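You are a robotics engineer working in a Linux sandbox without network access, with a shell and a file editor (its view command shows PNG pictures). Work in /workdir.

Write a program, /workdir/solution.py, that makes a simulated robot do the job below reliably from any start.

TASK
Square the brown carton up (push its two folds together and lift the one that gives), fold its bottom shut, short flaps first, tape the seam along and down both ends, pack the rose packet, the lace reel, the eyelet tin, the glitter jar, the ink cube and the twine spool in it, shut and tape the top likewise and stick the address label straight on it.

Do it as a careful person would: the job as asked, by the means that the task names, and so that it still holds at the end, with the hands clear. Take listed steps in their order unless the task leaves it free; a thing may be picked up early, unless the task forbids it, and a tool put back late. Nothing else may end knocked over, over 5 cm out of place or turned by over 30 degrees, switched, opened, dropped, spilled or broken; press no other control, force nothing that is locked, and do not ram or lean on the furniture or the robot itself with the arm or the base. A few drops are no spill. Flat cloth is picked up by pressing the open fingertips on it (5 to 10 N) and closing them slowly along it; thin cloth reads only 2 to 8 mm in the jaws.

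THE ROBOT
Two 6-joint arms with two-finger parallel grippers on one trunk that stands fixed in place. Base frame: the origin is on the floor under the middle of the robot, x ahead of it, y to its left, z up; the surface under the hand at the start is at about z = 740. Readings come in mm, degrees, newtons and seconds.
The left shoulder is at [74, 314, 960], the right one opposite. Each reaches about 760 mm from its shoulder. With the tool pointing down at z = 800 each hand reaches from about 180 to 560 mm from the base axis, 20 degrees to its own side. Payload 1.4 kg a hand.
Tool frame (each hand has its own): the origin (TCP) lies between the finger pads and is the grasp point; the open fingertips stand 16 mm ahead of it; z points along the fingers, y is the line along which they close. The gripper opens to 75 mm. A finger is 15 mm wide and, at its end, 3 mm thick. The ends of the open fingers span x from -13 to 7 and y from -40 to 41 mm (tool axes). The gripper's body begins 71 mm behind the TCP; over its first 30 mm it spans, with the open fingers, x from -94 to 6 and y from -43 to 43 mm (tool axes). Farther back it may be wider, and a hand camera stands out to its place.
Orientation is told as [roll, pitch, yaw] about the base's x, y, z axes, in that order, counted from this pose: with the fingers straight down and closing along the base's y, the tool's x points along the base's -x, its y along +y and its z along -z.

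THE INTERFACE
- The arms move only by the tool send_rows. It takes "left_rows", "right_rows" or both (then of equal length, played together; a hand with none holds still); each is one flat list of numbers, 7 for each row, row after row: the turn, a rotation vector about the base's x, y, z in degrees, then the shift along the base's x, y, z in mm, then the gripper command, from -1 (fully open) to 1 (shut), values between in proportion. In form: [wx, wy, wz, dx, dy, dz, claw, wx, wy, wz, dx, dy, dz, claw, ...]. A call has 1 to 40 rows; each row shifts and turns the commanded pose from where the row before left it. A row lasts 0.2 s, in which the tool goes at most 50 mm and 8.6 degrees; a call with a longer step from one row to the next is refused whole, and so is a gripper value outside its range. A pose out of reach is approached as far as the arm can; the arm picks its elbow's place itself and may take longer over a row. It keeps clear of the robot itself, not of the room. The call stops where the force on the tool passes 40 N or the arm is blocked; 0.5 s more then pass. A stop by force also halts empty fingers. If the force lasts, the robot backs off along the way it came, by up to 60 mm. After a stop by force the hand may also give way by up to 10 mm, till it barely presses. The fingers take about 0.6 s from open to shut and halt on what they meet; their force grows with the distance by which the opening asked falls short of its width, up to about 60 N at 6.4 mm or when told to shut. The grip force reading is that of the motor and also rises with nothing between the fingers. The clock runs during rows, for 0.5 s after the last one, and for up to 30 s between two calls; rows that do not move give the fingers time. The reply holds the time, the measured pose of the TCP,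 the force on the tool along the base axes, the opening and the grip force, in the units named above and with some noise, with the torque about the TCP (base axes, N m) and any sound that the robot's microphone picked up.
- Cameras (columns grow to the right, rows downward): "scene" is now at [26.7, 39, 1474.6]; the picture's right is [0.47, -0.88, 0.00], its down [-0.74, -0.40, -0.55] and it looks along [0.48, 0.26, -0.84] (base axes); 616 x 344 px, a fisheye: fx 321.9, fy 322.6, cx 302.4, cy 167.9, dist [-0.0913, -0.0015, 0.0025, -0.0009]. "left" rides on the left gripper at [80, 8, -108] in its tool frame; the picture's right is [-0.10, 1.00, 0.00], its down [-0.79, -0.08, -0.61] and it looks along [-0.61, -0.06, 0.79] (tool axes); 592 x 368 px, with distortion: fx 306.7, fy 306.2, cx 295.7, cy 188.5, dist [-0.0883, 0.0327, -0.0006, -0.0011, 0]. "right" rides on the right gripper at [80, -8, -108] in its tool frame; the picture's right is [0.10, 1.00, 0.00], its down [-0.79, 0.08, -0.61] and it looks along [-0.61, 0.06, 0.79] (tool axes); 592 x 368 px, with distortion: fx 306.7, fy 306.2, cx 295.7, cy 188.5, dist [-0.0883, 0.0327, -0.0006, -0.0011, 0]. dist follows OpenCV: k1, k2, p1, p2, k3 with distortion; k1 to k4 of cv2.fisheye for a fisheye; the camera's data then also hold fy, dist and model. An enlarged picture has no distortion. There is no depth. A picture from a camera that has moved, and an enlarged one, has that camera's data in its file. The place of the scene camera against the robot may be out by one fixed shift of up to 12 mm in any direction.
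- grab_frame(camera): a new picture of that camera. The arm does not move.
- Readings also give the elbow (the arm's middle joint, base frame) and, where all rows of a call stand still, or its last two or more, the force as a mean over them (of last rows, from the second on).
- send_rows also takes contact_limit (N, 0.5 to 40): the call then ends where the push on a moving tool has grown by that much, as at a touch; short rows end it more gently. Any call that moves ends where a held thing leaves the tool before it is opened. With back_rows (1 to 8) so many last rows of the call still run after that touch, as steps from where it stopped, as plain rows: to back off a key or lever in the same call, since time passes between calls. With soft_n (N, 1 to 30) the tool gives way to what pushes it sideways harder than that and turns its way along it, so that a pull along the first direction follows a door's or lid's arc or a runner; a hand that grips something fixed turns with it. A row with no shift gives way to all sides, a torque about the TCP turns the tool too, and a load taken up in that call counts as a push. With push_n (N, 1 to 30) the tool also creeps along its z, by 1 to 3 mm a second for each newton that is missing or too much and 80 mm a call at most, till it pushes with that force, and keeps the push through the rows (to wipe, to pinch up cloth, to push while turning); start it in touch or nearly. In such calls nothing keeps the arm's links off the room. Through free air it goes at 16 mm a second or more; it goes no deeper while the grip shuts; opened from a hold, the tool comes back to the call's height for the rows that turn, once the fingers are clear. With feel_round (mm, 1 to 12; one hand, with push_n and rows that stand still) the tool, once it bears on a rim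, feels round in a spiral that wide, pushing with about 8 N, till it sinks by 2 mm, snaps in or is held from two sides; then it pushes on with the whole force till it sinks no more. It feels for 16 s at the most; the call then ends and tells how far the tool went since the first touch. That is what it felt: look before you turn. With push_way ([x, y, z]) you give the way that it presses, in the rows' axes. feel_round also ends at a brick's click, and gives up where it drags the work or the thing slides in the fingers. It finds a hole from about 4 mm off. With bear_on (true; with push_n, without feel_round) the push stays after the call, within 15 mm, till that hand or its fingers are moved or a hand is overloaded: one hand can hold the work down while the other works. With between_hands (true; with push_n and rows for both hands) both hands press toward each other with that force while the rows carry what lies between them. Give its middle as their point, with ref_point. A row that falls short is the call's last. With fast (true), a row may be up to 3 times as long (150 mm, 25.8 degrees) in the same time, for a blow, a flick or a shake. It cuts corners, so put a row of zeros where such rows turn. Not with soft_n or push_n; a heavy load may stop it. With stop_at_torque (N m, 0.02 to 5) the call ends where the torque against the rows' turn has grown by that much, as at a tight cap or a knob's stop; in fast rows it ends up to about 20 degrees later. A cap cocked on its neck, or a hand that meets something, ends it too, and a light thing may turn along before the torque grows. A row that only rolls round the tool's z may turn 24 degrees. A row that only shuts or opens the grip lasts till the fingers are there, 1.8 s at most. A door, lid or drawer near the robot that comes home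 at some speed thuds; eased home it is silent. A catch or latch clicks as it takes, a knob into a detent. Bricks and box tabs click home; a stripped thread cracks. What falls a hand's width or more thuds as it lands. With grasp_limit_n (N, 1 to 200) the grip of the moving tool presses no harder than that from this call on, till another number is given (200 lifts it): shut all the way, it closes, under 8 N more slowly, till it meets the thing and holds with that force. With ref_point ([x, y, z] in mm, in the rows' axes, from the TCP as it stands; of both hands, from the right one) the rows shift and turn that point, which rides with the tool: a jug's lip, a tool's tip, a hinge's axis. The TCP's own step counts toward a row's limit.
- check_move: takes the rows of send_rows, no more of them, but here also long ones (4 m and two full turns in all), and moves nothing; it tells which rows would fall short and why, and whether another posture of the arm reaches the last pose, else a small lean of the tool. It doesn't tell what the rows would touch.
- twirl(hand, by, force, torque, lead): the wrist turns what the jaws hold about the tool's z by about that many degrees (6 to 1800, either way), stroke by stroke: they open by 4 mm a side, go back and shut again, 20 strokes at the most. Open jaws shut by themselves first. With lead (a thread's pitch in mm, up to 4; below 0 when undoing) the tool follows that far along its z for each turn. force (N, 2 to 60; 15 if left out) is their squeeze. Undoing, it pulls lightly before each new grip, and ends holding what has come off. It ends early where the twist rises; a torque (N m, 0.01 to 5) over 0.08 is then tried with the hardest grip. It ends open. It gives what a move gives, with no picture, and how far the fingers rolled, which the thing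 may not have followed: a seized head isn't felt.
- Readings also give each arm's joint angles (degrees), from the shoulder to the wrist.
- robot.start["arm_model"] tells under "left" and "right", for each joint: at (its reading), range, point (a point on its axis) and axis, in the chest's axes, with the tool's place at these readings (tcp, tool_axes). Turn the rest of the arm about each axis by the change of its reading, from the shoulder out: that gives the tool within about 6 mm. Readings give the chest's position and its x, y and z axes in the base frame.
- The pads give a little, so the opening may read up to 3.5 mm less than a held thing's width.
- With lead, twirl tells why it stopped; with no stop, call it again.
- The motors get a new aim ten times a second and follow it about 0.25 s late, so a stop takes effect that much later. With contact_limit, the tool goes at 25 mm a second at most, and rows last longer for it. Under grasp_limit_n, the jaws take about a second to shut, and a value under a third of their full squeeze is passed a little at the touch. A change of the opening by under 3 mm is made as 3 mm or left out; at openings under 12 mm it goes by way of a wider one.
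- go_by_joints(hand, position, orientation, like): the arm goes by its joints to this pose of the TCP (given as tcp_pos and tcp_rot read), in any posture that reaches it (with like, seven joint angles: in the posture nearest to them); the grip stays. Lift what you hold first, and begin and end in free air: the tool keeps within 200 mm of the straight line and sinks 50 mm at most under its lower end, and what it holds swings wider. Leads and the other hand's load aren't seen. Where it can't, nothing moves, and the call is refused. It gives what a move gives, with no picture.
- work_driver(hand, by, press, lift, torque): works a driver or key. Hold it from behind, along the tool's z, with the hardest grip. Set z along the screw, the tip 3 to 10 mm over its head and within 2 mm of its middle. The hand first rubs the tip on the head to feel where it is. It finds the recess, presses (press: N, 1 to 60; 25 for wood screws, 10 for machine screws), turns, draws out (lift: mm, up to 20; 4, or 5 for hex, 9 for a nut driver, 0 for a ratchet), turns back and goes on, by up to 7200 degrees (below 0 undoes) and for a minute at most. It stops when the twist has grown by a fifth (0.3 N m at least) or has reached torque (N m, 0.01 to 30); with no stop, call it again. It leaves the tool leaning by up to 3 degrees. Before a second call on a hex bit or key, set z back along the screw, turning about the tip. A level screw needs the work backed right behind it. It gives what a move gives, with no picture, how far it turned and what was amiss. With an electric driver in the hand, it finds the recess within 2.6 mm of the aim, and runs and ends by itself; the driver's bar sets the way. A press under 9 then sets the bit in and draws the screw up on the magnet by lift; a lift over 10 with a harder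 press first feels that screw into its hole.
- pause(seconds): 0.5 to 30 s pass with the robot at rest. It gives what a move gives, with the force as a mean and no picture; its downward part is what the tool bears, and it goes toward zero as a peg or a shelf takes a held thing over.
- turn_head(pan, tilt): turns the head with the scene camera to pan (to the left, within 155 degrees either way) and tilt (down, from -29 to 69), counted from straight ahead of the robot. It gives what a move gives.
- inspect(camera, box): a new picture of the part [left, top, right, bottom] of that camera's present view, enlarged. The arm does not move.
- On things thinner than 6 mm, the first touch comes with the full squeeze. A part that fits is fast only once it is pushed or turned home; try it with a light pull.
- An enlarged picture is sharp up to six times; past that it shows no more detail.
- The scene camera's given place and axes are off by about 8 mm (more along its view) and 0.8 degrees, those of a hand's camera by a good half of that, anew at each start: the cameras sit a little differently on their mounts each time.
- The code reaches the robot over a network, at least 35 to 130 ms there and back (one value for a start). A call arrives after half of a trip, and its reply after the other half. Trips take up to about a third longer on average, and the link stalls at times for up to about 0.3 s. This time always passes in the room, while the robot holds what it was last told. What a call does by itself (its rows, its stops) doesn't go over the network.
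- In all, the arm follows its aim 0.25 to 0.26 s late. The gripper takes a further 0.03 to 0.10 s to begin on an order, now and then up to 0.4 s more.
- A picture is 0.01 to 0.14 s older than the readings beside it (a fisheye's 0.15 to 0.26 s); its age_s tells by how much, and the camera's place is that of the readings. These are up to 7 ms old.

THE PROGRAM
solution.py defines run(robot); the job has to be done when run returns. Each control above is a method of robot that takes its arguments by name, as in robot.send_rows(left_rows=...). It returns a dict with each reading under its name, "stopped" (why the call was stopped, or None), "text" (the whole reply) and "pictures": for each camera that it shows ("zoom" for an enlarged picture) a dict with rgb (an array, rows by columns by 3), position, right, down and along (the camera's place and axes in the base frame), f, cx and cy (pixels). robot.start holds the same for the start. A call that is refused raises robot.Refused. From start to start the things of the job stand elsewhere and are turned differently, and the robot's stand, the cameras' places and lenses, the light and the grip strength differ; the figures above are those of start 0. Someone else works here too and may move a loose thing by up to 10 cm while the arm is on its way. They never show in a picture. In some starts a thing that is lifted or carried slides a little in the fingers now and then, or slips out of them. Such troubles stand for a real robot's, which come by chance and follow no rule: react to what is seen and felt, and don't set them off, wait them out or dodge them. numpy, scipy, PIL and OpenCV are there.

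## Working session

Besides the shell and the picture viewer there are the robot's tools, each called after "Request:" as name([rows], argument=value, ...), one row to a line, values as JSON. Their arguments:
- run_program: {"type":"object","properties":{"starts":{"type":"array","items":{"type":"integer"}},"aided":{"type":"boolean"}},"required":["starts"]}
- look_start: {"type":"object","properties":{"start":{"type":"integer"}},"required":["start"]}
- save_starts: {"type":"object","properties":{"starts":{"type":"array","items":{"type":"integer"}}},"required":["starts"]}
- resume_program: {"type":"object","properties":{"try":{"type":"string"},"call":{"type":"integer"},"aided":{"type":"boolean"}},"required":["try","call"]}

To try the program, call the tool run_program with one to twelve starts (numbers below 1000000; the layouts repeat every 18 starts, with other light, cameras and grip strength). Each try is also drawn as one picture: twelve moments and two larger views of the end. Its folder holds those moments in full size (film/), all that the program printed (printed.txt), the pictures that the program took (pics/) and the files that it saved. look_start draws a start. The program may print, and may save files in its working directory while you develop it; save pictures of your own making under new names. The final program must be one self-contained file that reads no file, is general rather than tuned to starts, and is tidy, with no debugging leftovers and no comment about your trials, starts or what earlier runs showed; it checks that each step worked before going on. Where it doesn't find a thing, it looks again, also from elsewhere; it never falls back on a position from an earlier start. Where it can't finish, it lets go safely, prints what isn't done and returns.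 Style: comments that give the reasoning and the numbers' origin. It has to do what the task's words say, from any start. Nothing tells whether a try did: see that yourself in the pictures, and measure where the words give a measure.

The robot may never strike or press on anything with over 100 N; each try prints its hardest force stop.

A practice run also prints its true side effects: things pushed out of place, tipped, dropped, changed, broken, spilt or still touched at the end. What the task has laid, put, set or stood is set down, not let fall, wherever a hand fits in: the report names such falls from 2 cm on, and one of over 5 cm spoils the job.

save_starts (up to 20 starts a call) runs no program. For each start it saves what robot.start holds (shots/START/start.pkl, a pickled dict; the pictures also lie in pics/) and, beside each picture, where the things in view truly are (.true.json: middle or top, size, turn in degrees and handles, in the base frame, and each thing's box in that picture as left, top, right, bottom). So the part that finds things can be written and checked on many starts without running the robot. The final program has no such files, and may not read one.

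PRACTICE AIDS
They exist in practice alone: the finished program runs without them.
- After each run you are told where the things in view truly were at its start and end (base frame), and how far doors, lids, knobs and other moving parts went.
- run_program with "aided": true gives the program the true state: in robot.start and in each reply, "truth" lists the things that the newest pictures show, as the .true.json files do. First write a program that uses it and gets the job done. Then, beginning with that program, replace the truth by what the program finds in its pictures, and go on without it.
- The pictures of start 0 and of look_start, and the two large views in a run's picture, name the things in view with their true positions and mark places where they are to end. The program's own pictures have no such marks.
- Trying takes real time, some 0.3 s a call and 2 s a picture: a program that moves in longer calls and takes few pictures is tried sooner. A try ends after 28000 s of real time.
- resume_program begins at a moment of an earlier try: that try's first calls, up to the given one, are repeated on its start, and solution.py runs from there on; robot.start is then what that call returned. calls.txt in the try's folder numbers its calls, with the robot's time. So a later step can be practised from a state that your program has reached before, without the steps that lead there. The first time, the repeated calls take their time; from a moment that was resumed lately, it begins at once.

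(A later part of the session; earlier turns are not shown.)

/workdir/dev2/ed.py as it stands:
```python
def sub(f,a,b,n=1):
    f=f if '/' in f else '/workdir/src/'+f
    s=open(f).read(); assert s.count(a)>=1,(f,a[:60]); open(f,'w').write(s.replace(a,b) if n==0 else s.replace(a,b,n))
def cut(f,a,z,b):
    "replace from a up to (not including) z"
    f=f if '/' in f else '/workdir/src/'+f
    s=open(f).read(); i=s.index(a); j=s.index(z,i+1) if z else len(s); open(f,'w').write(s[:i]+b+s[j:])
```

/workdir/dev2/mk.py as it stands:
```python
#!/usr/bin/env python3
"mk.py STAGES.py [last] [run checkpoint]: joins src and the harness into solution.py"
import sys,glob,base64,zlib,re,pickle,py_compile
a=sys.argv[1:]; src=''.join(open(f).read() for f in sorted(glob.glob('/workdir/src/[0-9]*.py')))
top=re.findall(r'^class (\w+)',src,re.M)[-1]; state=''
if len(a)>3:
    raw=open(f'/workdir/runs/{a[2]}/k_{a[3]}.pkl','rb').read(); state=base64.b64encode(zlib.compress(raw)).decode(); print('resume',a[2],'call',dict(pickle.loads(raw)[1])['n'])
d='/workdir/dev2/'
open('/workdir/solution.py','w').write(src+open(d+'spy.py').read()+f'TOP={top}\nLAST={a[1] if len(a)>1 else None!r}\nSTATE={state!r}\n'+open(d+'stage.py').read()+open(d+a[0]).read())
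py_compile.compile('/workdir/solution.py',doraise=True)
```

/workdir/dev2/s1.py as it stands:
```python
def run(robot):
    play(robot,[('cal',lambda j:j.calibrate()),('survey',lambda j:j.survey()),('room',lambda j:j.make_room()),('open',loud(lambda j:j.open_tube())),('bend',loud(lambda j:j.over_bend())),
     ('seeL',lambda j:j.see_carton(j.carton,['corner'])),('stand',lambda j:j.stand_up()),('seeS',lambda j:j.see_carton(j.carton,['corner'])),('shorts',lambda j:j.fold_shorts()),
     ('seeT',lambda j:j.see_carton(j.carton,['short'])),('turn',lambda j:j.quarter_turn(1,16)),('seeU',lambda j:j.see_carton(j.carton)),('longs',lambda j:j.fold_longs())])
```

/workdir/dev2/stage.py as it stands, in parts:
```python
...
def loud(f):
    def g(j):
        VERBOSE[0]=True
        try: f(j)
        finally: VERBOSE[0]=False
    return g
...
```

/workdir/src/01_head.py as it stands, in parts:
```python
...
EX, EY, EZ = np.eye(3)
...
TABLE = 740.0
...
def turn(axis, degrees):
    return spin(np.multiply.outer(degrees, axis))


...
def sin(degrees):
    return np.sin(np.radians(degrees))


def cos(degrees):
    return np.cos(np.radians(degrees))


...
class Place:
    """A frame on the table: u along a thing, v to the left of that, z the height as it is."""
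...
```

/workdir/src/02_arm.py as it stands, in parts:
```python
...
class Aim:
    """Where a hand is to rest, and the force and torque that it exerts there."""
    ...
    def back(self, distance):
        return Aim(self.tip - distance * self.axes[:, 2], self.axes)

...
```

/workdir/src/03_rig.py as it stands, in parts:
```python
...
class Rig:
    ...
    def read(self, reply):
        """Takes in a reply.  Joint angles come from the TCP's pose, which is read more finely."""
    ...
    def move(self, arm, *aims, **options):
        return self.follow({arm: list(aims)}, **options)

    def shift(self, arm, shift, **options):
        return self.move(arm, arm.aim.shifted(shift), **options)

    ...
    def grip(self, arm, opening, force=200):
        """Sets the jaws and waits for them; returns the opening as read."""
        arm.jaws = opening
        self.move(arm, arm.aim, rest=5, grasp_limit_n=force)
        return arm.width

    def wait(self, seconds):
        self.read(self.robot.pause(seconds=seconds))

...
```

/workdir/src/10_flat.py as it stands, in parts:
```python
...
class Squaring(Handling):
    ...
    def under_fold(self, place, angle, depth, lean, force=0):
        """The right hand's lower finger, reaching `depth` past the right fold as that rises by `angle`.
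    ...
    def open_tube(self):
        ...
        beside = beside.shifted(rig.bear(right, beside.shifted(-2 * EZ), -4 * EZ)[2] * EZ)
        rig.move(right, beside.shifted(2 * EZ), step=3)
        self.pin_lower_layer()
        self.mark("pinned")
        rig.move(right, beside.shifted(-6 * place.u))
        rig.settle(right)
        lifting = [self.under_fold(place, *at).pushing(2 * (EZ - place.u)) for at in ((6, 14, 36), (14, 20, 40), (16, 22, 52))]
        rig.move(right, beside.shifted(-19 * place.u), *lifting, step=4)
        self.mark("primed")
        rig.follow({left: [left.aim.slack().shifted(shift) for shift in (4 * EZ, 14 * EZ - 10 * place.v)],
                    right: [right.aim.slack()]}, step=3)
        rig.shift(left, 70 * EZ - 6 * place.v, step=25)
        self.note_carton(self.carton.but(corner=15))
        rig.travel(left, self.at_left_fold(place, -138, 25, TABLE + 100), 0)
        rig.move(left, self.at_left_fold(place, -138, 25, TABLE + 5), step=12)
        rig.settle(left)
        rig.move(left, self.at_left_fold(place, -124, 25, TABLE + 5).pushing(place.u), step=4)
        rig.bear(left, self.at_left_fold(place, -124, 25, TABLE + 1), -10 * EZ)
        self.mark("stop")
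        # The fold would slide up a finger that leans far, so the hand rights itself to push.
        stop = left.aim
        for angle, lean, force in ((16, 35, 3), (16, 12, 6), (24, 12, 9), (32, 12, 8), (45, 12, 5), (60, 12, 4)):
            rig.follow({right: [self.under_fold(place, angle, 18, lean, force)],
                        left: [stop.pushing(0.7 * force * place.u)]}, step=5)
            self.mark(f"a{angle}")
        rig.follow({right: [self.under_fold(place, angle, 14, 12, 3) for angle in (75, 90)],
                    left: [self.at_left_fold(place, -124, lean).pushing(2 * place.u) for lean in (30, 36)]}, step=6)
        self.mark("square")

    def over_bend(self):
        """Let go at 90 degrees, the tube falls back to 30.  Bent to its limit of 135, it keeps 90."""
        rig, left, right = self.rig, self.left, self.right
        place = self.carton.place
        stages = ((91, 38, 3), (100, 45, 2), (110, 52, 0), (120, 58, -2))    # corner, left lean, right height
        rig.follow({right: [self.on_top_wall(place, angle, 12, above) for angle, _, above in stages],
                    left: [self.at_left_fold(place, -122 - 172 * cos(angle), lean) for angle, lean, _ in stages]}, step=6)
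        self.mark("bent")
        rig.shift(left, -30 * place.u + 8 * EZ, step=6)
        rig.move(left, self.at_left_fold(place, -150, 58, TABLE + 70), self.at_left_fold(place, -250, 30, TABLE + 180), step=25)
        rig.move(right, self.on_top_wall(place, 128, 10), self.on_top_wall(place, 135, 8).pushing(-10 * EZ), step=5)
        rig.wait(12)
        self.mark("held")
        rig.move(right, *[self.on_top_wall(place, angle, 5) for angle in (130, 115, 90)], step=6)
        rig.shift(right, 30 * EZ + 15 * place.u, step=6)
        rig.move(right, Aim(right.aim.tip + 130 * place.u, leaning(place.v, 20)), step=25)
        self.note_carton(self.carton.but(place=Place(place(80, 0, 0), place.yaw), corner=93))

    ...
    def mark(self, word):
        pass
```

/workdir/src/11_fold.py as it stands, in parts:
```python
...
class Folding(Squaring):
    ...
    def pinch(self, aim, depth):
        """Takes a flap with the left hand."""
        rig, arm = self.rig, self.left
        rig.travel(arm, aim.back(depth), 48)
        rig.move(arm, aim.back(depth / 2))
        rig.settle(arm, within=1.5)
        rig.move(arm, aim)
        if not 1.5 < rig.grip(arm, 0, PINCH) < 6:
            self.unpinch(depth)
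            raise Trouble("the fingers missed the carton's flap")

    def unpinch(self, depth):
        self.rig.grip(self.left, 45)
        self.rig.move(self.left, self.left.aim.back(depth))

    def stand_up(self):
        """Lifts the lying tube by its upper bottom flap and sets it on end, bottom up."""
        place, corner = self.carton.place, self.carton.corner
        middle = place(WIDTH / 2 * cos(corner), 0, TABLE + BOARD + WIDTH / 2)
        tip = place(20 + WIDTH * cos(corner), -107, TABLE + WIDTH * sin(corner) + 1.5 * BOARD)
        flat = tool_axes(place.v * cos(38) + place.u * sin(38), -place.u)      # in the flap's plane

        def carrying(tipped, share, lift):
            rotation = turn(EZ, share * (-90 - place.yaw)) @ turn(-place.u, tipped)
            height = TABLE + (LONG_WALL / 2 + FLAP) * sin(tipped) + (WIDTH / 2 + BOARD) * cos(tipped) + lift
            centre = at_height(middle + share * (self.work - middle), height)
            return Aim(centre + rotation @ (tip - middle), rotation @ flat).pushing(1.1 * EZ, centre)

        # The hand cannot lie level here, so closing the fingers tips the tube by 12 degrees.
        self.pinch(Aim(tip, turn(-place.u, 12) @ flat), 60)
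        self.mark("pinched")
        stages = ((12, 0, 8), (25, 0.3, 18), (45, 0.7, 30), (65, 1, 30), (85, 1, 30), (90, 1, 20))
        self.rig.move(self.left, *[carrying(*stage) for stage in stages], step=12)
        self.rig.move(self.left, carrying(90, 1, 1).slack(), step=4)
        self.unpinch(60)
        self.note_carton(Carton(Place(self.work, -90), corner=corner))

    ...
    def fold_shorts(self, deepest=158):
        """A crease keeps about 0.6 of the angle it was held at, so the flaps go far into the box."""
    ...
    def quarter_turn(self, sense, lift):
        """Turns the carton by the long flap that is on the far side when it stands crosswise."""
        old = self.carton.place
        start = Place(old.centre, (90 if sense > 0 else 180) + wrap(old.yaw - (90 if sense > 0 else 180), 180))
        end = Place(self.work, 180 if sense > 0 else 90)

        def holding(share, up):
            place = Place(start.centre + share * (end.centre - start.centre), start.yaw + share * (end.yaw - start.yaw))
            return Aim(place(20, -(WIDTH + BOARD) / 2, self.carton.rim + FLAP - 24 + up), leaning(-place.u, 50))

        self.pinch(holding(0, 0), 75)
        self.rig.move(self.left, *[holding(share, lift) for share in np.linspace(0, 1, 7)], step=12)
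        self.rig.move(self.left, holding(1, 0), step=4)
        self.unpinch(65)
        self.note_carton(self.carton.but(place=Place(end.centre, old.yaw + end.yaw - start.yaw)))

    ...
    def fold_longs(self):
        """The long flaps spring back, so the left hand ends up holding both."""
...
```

```bash
cd /workdir/dev2; cat > /tmp/e.py <<'E'
exec(open('/workdir/dev2/ed.py').read())
sub('10_flat.py','''        self.mark("primed")''','''        rig.wait(5)                                             # the creases creep, and keep more of it
        self.mark("primed")''')
sub('10_flat.py','((16, 35, 3), (16, 12, 6), (24, 12, 9), (32, 12, 8), (45, 12, 5), (60, 12, 4))','((16, 35, 3), (16, 20, 7), (17, 20, 16), (24, 20, 12), (32, 20, 8), (45, 20, 5), (60, 20, 4))')
sub('10_flat.py','self.under_fold(place, angle, 18, lean, force)','self.under_fold(place, angle, 7 + lean / 3, lean, force)')
sub('10_flat.py','self.under_fold(place, angle, 14, 12, 3) for angle in (75, 90)','self.under_fold(place, angle, 14, 16, 3) for angle in (75, 90)')
sub('10_flat.py','Place(place(80, 0, 0), place.yaw)','Place(place(107, 0, 0), place.yaw)')
sub('11_fold.py','''            self.unpinch(depth)
''','''            self.unpinch(-depth * aim.axes[:, 2])
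''')
sub('11_fold.py','''    def unpinch(self, depth):
        self.rig.grip(self.left, 45)
        self.rig.move(self.left, self.left.aim.back(depth))''','''    def unpinch(self, retreat):
        self.rig.grip(self.left, 45)
        self.rig.shift(self.left, retreat)''')
sub('11_fold.py','-107, TABLE','-110, TABLE')
sub('11_fold.py','place.v * cos(38) + place.u * sin(38)','place.v * cos(50) + place.u * sin(50)')
sub('11_fold.py','''so closing the fingers tips the tube by 12 degrees.
        self.pinch(Aim(tip, turn(-place.u, 12) @ flat), 60)''','''so it bends the flap up till the tube follows.
        self.pinch(Aim(tip, turn(-place.u, 18) @ flat), 52)''')
sub('11_fold.py','((12, 0, 8), (25, 0.3, 18), (45, 0.7, 30), (65, 1, 30), (85, 1, 30), (90, 1, 20))','((14, 0, 6), (25, 0.3, 15), (45, 0.7, 22), (65, 1, 22), (85, 1, 20), (90, 1, 15))')
sub('11_fold.py','''        self.unpinch(60)''','''        self.unpinch(42 * EZ + 50 * EY)''')
sub('11_fold.py','''        self.unpinch(65)''','''        self.unpinch(42 * EZ + 50 * end.u)''')
sub('/workdir/dev2/s1.py',"('stand',lambda j:j.stand_up())","('stand',loud(lambda j:j.stand_up()))")
sub('/workdir/dev2/s1.py',"('shorts',lambda j:j.fold_shorts())","('shorts',loud(lambda j:j.fold_shorts()))")
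sub('/workdir/dev2/s1.py',"('longs',lambda j:j.fold_longs())","('longs',loud(lambda j:j.fold_longs()))")
E
python3 /tmp/e.py; ./mk.py s1.py longs 058_start0 room
```

```text
resume 058_start0 call 117
```

Request:
resume_program(try="058_start0", call=117, aided=true)

```text
start 0: the program ran to its end; ended at 338 s after 65 calls; force stops 0; side effects: none; picture: runs/062_start0/film.png
truly, at the start (base frame, mm): brown carton middle [405.0, 35.0, 742.0], turned -90.0 degrees; rose packet middle [387.0, 220.0, 757.0], turned 75.0 degrees; brown carton inside top [360.0, 35.0, 828.0], turned -90.0 degrees; lace reel middle [267.0, 219.0, 753.0], turned 16.0 degrees; eyelet tin middle [332.0, 386.0, 753.0], turned 11.0 degrees; glitter jar middle [620.0, 325.0, 759.0], turned 45.0 degrees; ink cube middle [603.0, 218.0, 752.0], turned 109.0 degrees; twine spool middle [607.0, 117.0, 759.0], turned -140.0 degrees; address label middle [640.0, -180.0, 815.0], turned -90.0 degrees; brown carton back bottom flap middle [311.0, -135.0, 752.0], turned to 0.0 degrees (shut 90.0, open 0.0); brown carton front bottom flap middle [311.0, 35.0, 742.0], turned to 0.0 degrees (shut 90.0, open 0.0); brown carton left bottom flap middle [315.0, 70.0, 749.0], turned to 0.0 degrees (shut 90.0, open 0.0); brown carton back wall middle [405.0, -135.0, 752.0], turned to 178.0 degrees (shut 90.0, open 0.0); brown carton left wall middle [405.0, 70.0, 749.0], turned to 2.0 degrees (shut 90.0, open 0.0); brown carton back top flap middle [499.0, -135.0, 752.0], turned to 0.0 degrees (shut 90.0, open 0.0); second stapler arm middle [417.0, 485.0, 781.0], turned to -0.0 degrees (shut 0.0, open 9.0)
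truly, at the end (base frame, mm): rose packet middle [439.0, 373.0, 757.0], turned 11.0 degrees; lace reel middle [267.0, 219.0, 753.0], turned 16.0 degrees; eyelet tin middle [332.0, 386.0, 753.0], turned 11.0 degrees; glitter jar middle [620.0, 325.0, 759.0], turned 45.0 degrees; ink cube middle [603.0, 218.0, 752.0], turned 109.0 degrees; twine spool middle [471.0, 277.0, 759.0], turned -124.0 degrees; address label middle [640.0, -180.0, 815.0], turned -90.0 degrees; second stapler arm middle [417.0, 485.0, 781.0], turned to -0.0 degrees (shut 0.0, open 9.0); parcel tape roll middle [435.0, -590.0, 764.0], turned -90.0 degrees; stapler middle [415.0, 485.0, 756.0], turned -5.0 degrees; red tape gun middle [419.0, -416.0, 769.0], turned 10.0 degrees
truly, parts that move: brown carton back bottom flap turns from 90 (shut) to 0 (open) degrees: 0 at the start, 0 to 0.4 on the way, 0.4 at the end; brown carton front bottom flap turns from 90 (shut) to 0 (open) degrees: 0 at the start, -0.1 to 0 on the way, 0 at the end; brown carton left bottom flap turns from 90 (shut) to 0 (open) degrees: 0 at the start, 0 to 0 on the way, 0 at the end; brown carton back wall turns from 90 (shut) to 0 (open) degrees: 178 at the start, 45 to 178 on the way, 86.3 at the end; brown carton left wall turns from 90 (shut) to 0 (open) degrees: 2 at the start, 2 to 135 on the way, 93.8 at the end; brown carton back top flap turns from 90 (shut) to 0 (open) degrees: 0 at the start, 0 to 0 on the way, 0 at the end; second stapler arm turns from 0 (shut) to 9 (open) degrees: -0 at the start, -0 to -0 on the way, -0 at the end; brown carton front top flap turns from 90 (shut) to 0 (open) degrees: 0 at the start, 0 to 0.5 on the way, 0.5 at the end
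```

```bash
cd /workdir; sed -n '/@ primed/,$p' runs/062_start0/out.txt | awk '/== bend/{p=1} p||/@/'
```

```text
  @ primed 139 t259 [393.0, 37.0, 742.0] -89.0 0 lw=14.1 | l [-1.5  0.4  0.3] F[ 1. -1. 13.] w74.0 | r [ 2.5 -1.4 -3.1] F[-1. -2. -0.] w75.0
  @ stop 150 t278 [392.0, 40.0, 750.0] -89.0 4 lw=4.8 | l [0.6 0.7 0.9] F[-0. -1.  9.] w0.0 | r [ 0.9 -1.  -1.5] F[ 0. -1. -1.] w75.0
  @ a16 152 t281 [391.0, 41.0, 751.0] -89.0 4 lw=4.8 | l [0.2 0.2 1. ] F[3. 2. 8.] w0.0 | r [1.2 2.6 0.8] F[ 2. -2. -2.] w75.0
  @ a16 154 t284 [391.0, 41.0, 752.0] -89.0 5 lw=4.8 | l [0.3 0.8 0.8] F[-2.  3.  8.] w0.0 | r [-0.3  5.5  2.4] F[ 1. -4. -1.] w75.0
  @ a17 156 t285 [391.0, 41.0, 743.0] -90.0 0 lw=17.4 | l [-0.   1.1  0.5] F[3. 7. 7.] w0.0 | r [-1.   6.6  2.8] F[  3. -11.  -1.] w75.0
  @ a24 158 t287 [391.0, 41.0, 742.0] -89.0 0 lw=24.9 | l [0.3 1.  0.5] F[-3.  5.  6.] w0.0 | r [-0.4  7.9  1.5] F[-0. -8. -0.] w75.0
  @ a32 160 t289 [392.0, 40.0, 744.0] -89.0 1 lw=31 | l [0.1 0.5 0.3] F[ 2.  6. 12.] w0.0 | r [0.9 6.9 2.2] F[-0. -5. -0.] w75.0
  @ a45 162 t291 [391.0, 40.0, 746.0] -89.0 2 lw=41 | l [0.3 0.2 1.2] F[3. 2. 6.] w0.0 | r [-0.2  2.1  1.2] F[-4. -4.  0.] w75.0
  @ a60 164 t294 [392.0, 39.0, 744.0] -89.0 1 lw=58.3 | l [0.1 0.5 1. ] F[-1.  1.  7.] w0.0 | r [0.8 2.5 1.7] F[-5. -4. -0.] w75.0
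  @ square 166 t298 [390.0, 41.0, 747.0] -91.0 2 lw=90.1 | l [-0.1  4.2 -1.6] F[0. 1. 0.] w0.0 | r [-0.2  1.6  2.3] F[-2. -3. -1.] w75.0
  @ bent 168 t302 [400.0, -44.0, 743.0] -88.0 1 lw=120.2 rw=120.2 | l [ 1.6  5.3 -3.1] F[-1.  3.  0.] w0.0 | r [-2.4 -0.6  3.3] F[ 1. -1.  3.] w75.0
  @ held 173 t322 [404.0, -74.0, 742.0] -87.0 0 rw=135 | l [-0.9  0.7 -1.2] F[ 1.  0. -1.] w0.0 | r [1.  2.9 0.2] F[-1.  0.  6.] w75.0
== bend call 176 t329
  see 180 [400.5 -76.9] -88.3 corner 93.6 [0.5 0.7] [1.5 0.2] score 0.98 off 10 2
  @ seen 181 t336
== seeL call 181 t336
  File "solution.py", line 1902, in <lambda>
  File "solution.py", line 1711, in stand_up
  File "solution.py", line 1685, in pinch
  File "solution.py", line 523, in travel
  File "solution.py", line 515, in route
<run_path>.Trouble: the left arm finds no free way
  @ fail 182 t336
== fail call 182 t336
real 196
```

```bash
cd /workdir; ls; ls src dev2; wc -l src/*
```

```text
__pycache__
dev
dev2
pics
runs
shots
solution.py
src
start0
dev2:
c1.py
c2.py
c3.py
c4.py
c5.py
c6.py
c7.py
c8.py
ed.py
lay.py
lib.py
mk.py
mk.sh
off.py
p1.py
s1.py
spy.py
stage.py
t1.py
t2.py
t3.py
v.py

src:
01_head.py
02_arm.py
03_rig.py
04_view.py
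05_carton.py
06_eyes.py
07_things.py
08_setup.py
09_handling.py
10_flat.py
11_fold.py
  129 src/01_head.py
  198 src/02_arm.py
  213 src/03_rig.py
   84 src/04_view.py
   77 src/05_carton.py
  268 src/06_eyes.py
  224 src/07_things.py
   67 src/08_setup.py
  210 src/09_handling.py
  197 src/10_flat.py
  134 src/11_fold.py
 1801 total
```

```bash
cd /workdir; cat src/01_head.py src/02_arm.py
```

```text
"""Erects a flat carton, tapes its bottom, packs six things, tapes its top and labels it.

Units are mm, degrees and newtons, in the robot's base frame.  The program has four layers:
the arms (kinematics and an error model), the rig (moves, with collision checks), the eyes
(models fitted to pictures, which also calibrate arms and cameras) and the job's steps.
"""
import copy
import itertools

import cv2
import numpy as np
from scipy.ndimage import gaussian_filter1d
from scipy.spatial.transform import Rotation

EX, EY, EZ = np.eye(3)
ZERO = np.zeros(3)
TABLE = 740.0


class Trouble(Exception):
    """A step did not work out; the message says what was seen or felt."""


# ------------------------------------------------------------------------------- geometry

def vec(*values):
    return np.array(values, float)


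def norm(v):
    return np.linalg.norm(v, axis=-1)


def unit(v):
    return v / norm(v)[..., None]


def spin(turn_vector):
    """Rotation matrix (or matrices) for a rotation vector in degrees."""
    return Rotation.from_rotvec(np.radians(turn_vector)).as_matrix()


def turn(axis, degrees):
    return spin(np.multiply.outer(degrees, axis))


def turn_between(start, end):
    """Rotation vector, in degrees, that takes one set of axes to another."""
    return np.degrees(Rotation.from_matrix(end @ start.T).as_rotvec())


def sin(degrees):
    return np.sin(np.radians(degrees))


def cos(degrees):
    return np.cos(np.radians(degrees))


def heading(yaw):
    return vec(cos(yaw), sin(yaw), 0)


def yaw_of(v):
    return float(np.degrees(np.arctan2(v[1], v[0])))


def wrap(degrees, period=360):
    return (degrees + period / 2) % period - period / 2


def at_height(point, z):
    return vec(point[0], point[1], z)


def grid(*ticks):
    return np.stack(np.meshgrid(*ticks, indexing="ij"), -1).astype(float)


def tool_axes(along, camera_side):
    """Tool axes with the fingers along one direction and the camera toward another."""
    z = unit(along)
    x = unit(camera_side - (camera_side @ z) * z)
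    return np.c_[x, np.cross(z, x), z]


def leaning(toward, lean, camera_side=None):
    """Fingers that point down and, by `lean`, toward a level direction; camera underneath."""
    along = toward * sin(lean) - EZ * cos(lean)
    return tool_axes(along, -toward if camera_side is None else camera_side)


class Place:
    """A frame on the table: u along a thing, v to the left of that, z the height as it is."""

    def __init__(self, centre, yaw):
        self.centre, self.yaw = at_height(centre, 0), float(yaw)
        self.u, self.v = heading(yaw), heading(yaw + 90)
        self.axes = np.c_[self.u, self.v, EZ]

    def __call__(self, u, v, z):
        return self.centre + self.axes @ vec(u, v, z)

    def moved(self, values):
        """Shifted by x and y, and turned."""
        return Place(self.centre + at_height(values, 0), self.yaw + values[2])

    def off(self, other):
        """Distance and turn to another place."""
        return norm(other.centre - self.centre), abs(wrap(other.yaw - self.yaw))


class Block:
    """A box in space: something to keep clear of, or a plate of the carton."""

    def __init__(self, centre, axes, half):
        self.centre, self.axes, self.half = centre, axes, np.asarray(half, float)

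    def distance(self, points):
        beyond = np.abs((points - self.centre) @ self.axes) - self.half
        return norm(np.maximum(beyond, 0)) + np.minimum(beyond.max(-1), 0)

    def entry(self, origin, rays):
        """How far along each ray from `origin` the box begins; infinite for a miss."""
        start = (origin - self.centre) @ self.axes
        slope = 1 / (rays @ self.axes + 1e-12)
        a, b = (-self.half - start) * slope, (self.half - start) * slope
        near, far = np.minimum(a, b).max(-1), np.maximum(a, b).min(-1)
        return np.where((near <= far) & (near > 0), near, np.inf)


# ----------------------------------------------------------------------------------- arms

# The left arm as robot.start["arm_model"] gives it, at the joint angles REFERENCE: a point
# on each joint's axis, then the middle between the fingertips.  The right arm mirrors it.
REFERENCE = vec(0, 0, 90, 0, 90, 0)
JOINT_POINTS = vec((60, 300, 919), (80, 300, 960), (80, 300, 1224), (325, 300, 1284),
                   (399, 300, 1284), (434, 300, 1284), (581.3, 300, 1240))
TOOL_AT_REFERENCE = vec((0, 0, 1), (0, 1, 0), (-1, 0, 0))
LOWEST, HIGHEST = vec(-148, -88, 2, -88, 2, -118), vec(173, 118, 175, 88, 178, 118)
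TIP_AHEAD = 16.0                      # of the TCP; all aims here are for the fingertips
FULL_OPEN = 75.0
PARKED = vec(-65, 0, 85, 80, 90, 0)   # swung outward, off the scene camera's view of the work

# Degrees per N m.  GIVE is how far a joint's reading yields to a load (measured by pressing
# on the table); SAG is the bending beyond the reading, a first guess for the calibration.
GIVE = vec(0.1, 0.1, 0.15, 2.6, 3.8, 5.0)
SAG = vec(0.04, 0.04, 0.05, 0.3, 0.5, 0.4)
PLAY = vec(0, 0, 0, 0.17, 0.17, 0)    # degrees that the wrist's gears shift when a load turns over
LINK_MASSES = (1.47, 0.98, 0.47, 0.4, 0.8)     # kg, upper arm to gripper


class Aim:
    """Where a hand is to rest, and the force and torque that it exerts there."""

    def __init__(self, tip, axes, force=ZERO, torque=ZERO):
        self.tip, self.axes, self.force, self.torque = tip, axes, force, torque

    def pushing(self, force, point=None):
        """The same aim with one more force, exerted at `point` or else at the tips."""
        lever = ZERO if point is None else (point - self.tip) / 1000
        return Aim(self.tip, self.axes, self.force + force, self.torque + np.cross(lever, force))

    def shifted(self, shift):
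        return Aim(self.tip + shift, self.axes, self.force, self.torque)

    def back(self, distance):
        return Aim(self.tip - distance * self.axes[:, 2], self.axes)

    def slack(self):
        return Aim(self.tip, self.axes)

    def toward(self, other, share):
        def mix(a, b):
            return a + share * (b - a)
        axes = spin(share * turn_between(self.axes, other.axes)) @ self.axes
        return Aim(mix(self.tip, other.tip), axes, mix(self.force, other.force),
                   mix(self.torque, other.torque))


def finger_offset(axes, which):
    """From the middle between the open fingertips to the tip on the tool's +y or -y side."""
    return axes @ vec(-3, 39 * which, 0)


def finger_aim(point, axes, which):
    return Aim(point - finger_offset(axes, which), axes)


class Arm:
    """One arm.  True joint angles are the readings plus offsets plus bending under load."""

    def __init__(self, name, side):
        self.name, self.side = name, side
        self.points = JOINT_POINTS * vec(1, side, 1)
        self.pivots = vec((0, 0, -side), EY, EY, EY, (0, 0, side), (-side, 0, 0))
        self.offsets, self.sag = np.zeros(6), SAG.copy()
        self.trunk = np.eye(3), ZERO  # turn and shift from the robot's own frame to the true one
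        self.reading = None           # joint angles as last read
        self.told = None              # TCP and axes as last commanded
        self.aim = None
        self.trim = np.zeros(6)       # added to commands against joint friction
        self.jaws = FULL_OPEN         # opening asked for
        self.width = FULL_OPEN        # opening as read
        self.cargo = np.zeros((0, 4))  # balls round what it carries: tool x, y, z and radius

    def chain(self, joints, as_read=False):
        """Fingertip, tool axes, joint points and joint axes, for one posture or many."""
        joints = np.asarray(joints) - REFERENCE
        turned, shift = (np.eye(3), ZERO) if as_read else self.trunk
        axes = np.broadcast_to(turned, joints.shape[:-1] + (3, 3))
        point = np.broadcast_to(turned @ self.points[0] + shift, joints.shape[:-1] + (3,))
        points, pivots = [], []
        for i in range(6):
            points.append(point)
            pivots.append(axes @ self.pivots[i])
            axes = axes @ turn(self.pivots[i], joints[..., i])
            point = point + axes @ (self.points[i + 1] - self.points[i])
        return point, axes @ TOOL_AT_REFERENCE, np.stack(points, -2), np.stack(pivots, -2)

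    def solve(self, tip, axes, as_read=False):
        """Joint angles for a pose, and the degrees left to the nearest limit of reach."""
        if not as_read:
            tip, axes = (tip - self.trunk[1]) @ self.trunk[0], self.trunk[0].T @ axes
        wrist = tip - axes @ vec(44, 0, 182.3) - at_height(self.points[0], 960)
        swing = yaw_of(wrist)
        along = turn(EZ, -swing) @ axes[:, 2]
        sideways = np.degrees(np.arcsin(np.clip(along[1], -1, 1)))
        dip = (np.degrees(np.arctan2(-along[2], along[0])) + 90) % 360 - 90
        out, up = np.hypot(*wrist[:2]) - 20 - 74 * cos(dip), wrist[2] + 74 * sin(dip)
        upper, fore = 264.0, np.hypot(245, 60)
        bend = np.arccos(np.clip((out**2 + up**2 - upper**2 - fore**2) / (2 * upper * fore), -1, 1))
        shoulder = np.degrees(np.arctan2(out, up)
                              - np.arctan2(fore * np.sin(bend), upper + fore * np.cos(bend)))
        elbow = np.degrees(bend + np.arctan2(60, 245))
        rest = (turn(EZ, swing) @ turn(EY, dip) @ turn(EZ, sideways)).T @ axes @ TOOL_AT_REFERENCE.T
        roll = np.degrees(np.arctan2(rest[2, 1], rest[1, 1]))
        joints = vec(-self.side * swing, shoulder, elbow, dip - shoulder - elbow + 90,
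                     90 + self.side * sideways, -self.side * roll)
        stretch_left = (upper + fore - np.hypot(out, up)) / 2
        return joints, min((joints - LOWEST).min(), (HIGHEST - joints).min(), stretch_left)

    def torques(self, joints, aim=None):
        """Joint torques (N m) from the arm's own weight, and from what the hand exerts."""
        tip, axes, points, pivots = self.chain(joints)
        middles = [(points[i] + points[i + 1]) / 2 for i in (1, 2, 3)]
        middles += [0.3 * points[4] + 0.7 * points[5], tip - axes @ vec(35, 0, 116)]
        weight = np.zeros((6, 3))
        for i, (mass, middle) in enumerate(zip(LINK_MASSES, middles)):
            weight[:i + 2] += np.cross(middle - points[:i + 2], -9.81 * mass * EZ) / 1000
        exerted = ZERO if aim is None else np.cross(tip - points, aim.force) / 1000 + aim.torque
        return (pivots * weight).sum(1), (pivots * exerted).sum(1)

    def error(self, load):
        """True joint angles less their readings, under these torques."""
        return self.offsets + self.sag * load + PLAY * np.tanh(load / 0.1)

    def command(self, joints, aim):
        """What to ask of the soft joints so that they truly rest at `joints` under a load."""
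        weight, exerted = self.torques(joints, aim)
        return joints - self.error(weight - exerted) + GIVE * exerted + self.trim

    @property
    def load(self):
        return np.subtract(*self.torques(self.reading, self.aim))

    @property
    def joints(self):
        return self.reading + self.error(self.load)

    @property
    def pose(self):
        return Aim(*self.chain(self.joints)[:2])

    @property
    def lag(self):
        """How far the fingertips stand from their aim."""
        return self.pose.tip - self.aim.tip

    def compliance(self):
        """Millimetres that the fingertips yield to a newton, as a matrix."""
        tip, _, points, pivots = self.chain(self.joints)
        levers = np.cross(pivots, tip - points)
        return levers.T @ (levers * np.radians(GIVE)[:, None]) / 1000

    def balls(self, joints, width=None):
        """Centres and radii of balls that cover the arm from the elbow on, with its cargo."""
        tip, axes, points, _ = self.chain(joints)
        half = (self.width if width is None else width) / 2
        hand = [(80, 8 * self.side, -124, 22), (35, 0, -124, 16), (-44, 0, -122, 38)]
        for s in (-1, 1):
            hand += [(-5, s * (half + 2), -8, 10), (-14, s * (half + 7), -35, 20),
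                     (-18, s * (half + 8), -65, 23), (-62, s * (half + 8), -68, 23),
                     (-18, s * 22, -88, 25), (-70, s * 22, -88, 25)]
        hand = np.r_[vec(*hand), self.cargo]
        elbow, wrist = points[..., 2:3, :], points[..., 3:4, :]
        forearm = elbow + vec(0, 0.35, 0.7)[:, None] * (wrist - elbow)
        in_hand = tip[..., None, :] + hand[:, :3] @ np.swapaxes(axes, -1, -2)
        return (np.concatenate([forearm, points[..., 3:, :], in_hand], -2),
                np.r_[52, 48, 46, 42, 32, 38, hand[:, 3]])

    def body_gap(self, joints):
        """Room to the robot's own base plate, mast and shoulders, as check_move reckons it."""
        tip, axes, points, _ = self.chain(joints, as_read=True)
        hand = vec((-44, 0, -126), (80, 8 * self.side, -124), (-90, 0, -76), (0, 0, 0),
                   (-44, 43, -86), (-44, -43, -86))
        centres = np.concatenate([points[..., 2:4, :].mean(-2, keepdims=True), points[..., 3:, :],
                                  tip[..., None, :] + hand @ np.swapaxes(axes, -1, -2)], -2)
        x, y, z = np.moveaxis(centres, -1, 0)
        plate = (np.hypot(np.maximum(x - 174, 0), np.maximum(z - 853, 0))
                 + np.minimum(np.maximum(x - 174, z - 853), 0))
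        mast = np.hypot(x + 35, y) - 32
        shoulder = np.hypot(np.hypot(x - 60, np.abs(y) - 300), np.maximum(z - 980, 0)) - np.where(y * self.side > 0, 66, 110)
        radii = vec(49, 33, 19, 37, 35, 16, 13, 18, 28, 28)
        return (np.minimum(np.minimum(plate, mast), shoulder) - radii).min(-1)

    def room(self, *aims):
        """The least that any of the aims leaves to a joint's limit (degrees) or the body (mm)."""
        least = np.inf
        for aim in aims:
            joints, margin = self.solve(aim.tip, aim.axes)
            if margin > 0:
                asked = self.command(joints, aim) - self.trim
                margin = min(margin, (asked - LOWEST).min(), (HIGHEST - asked).min(),
                             self.body_gap(asked) - 5)
            least = min(least, margin)
        return least
```

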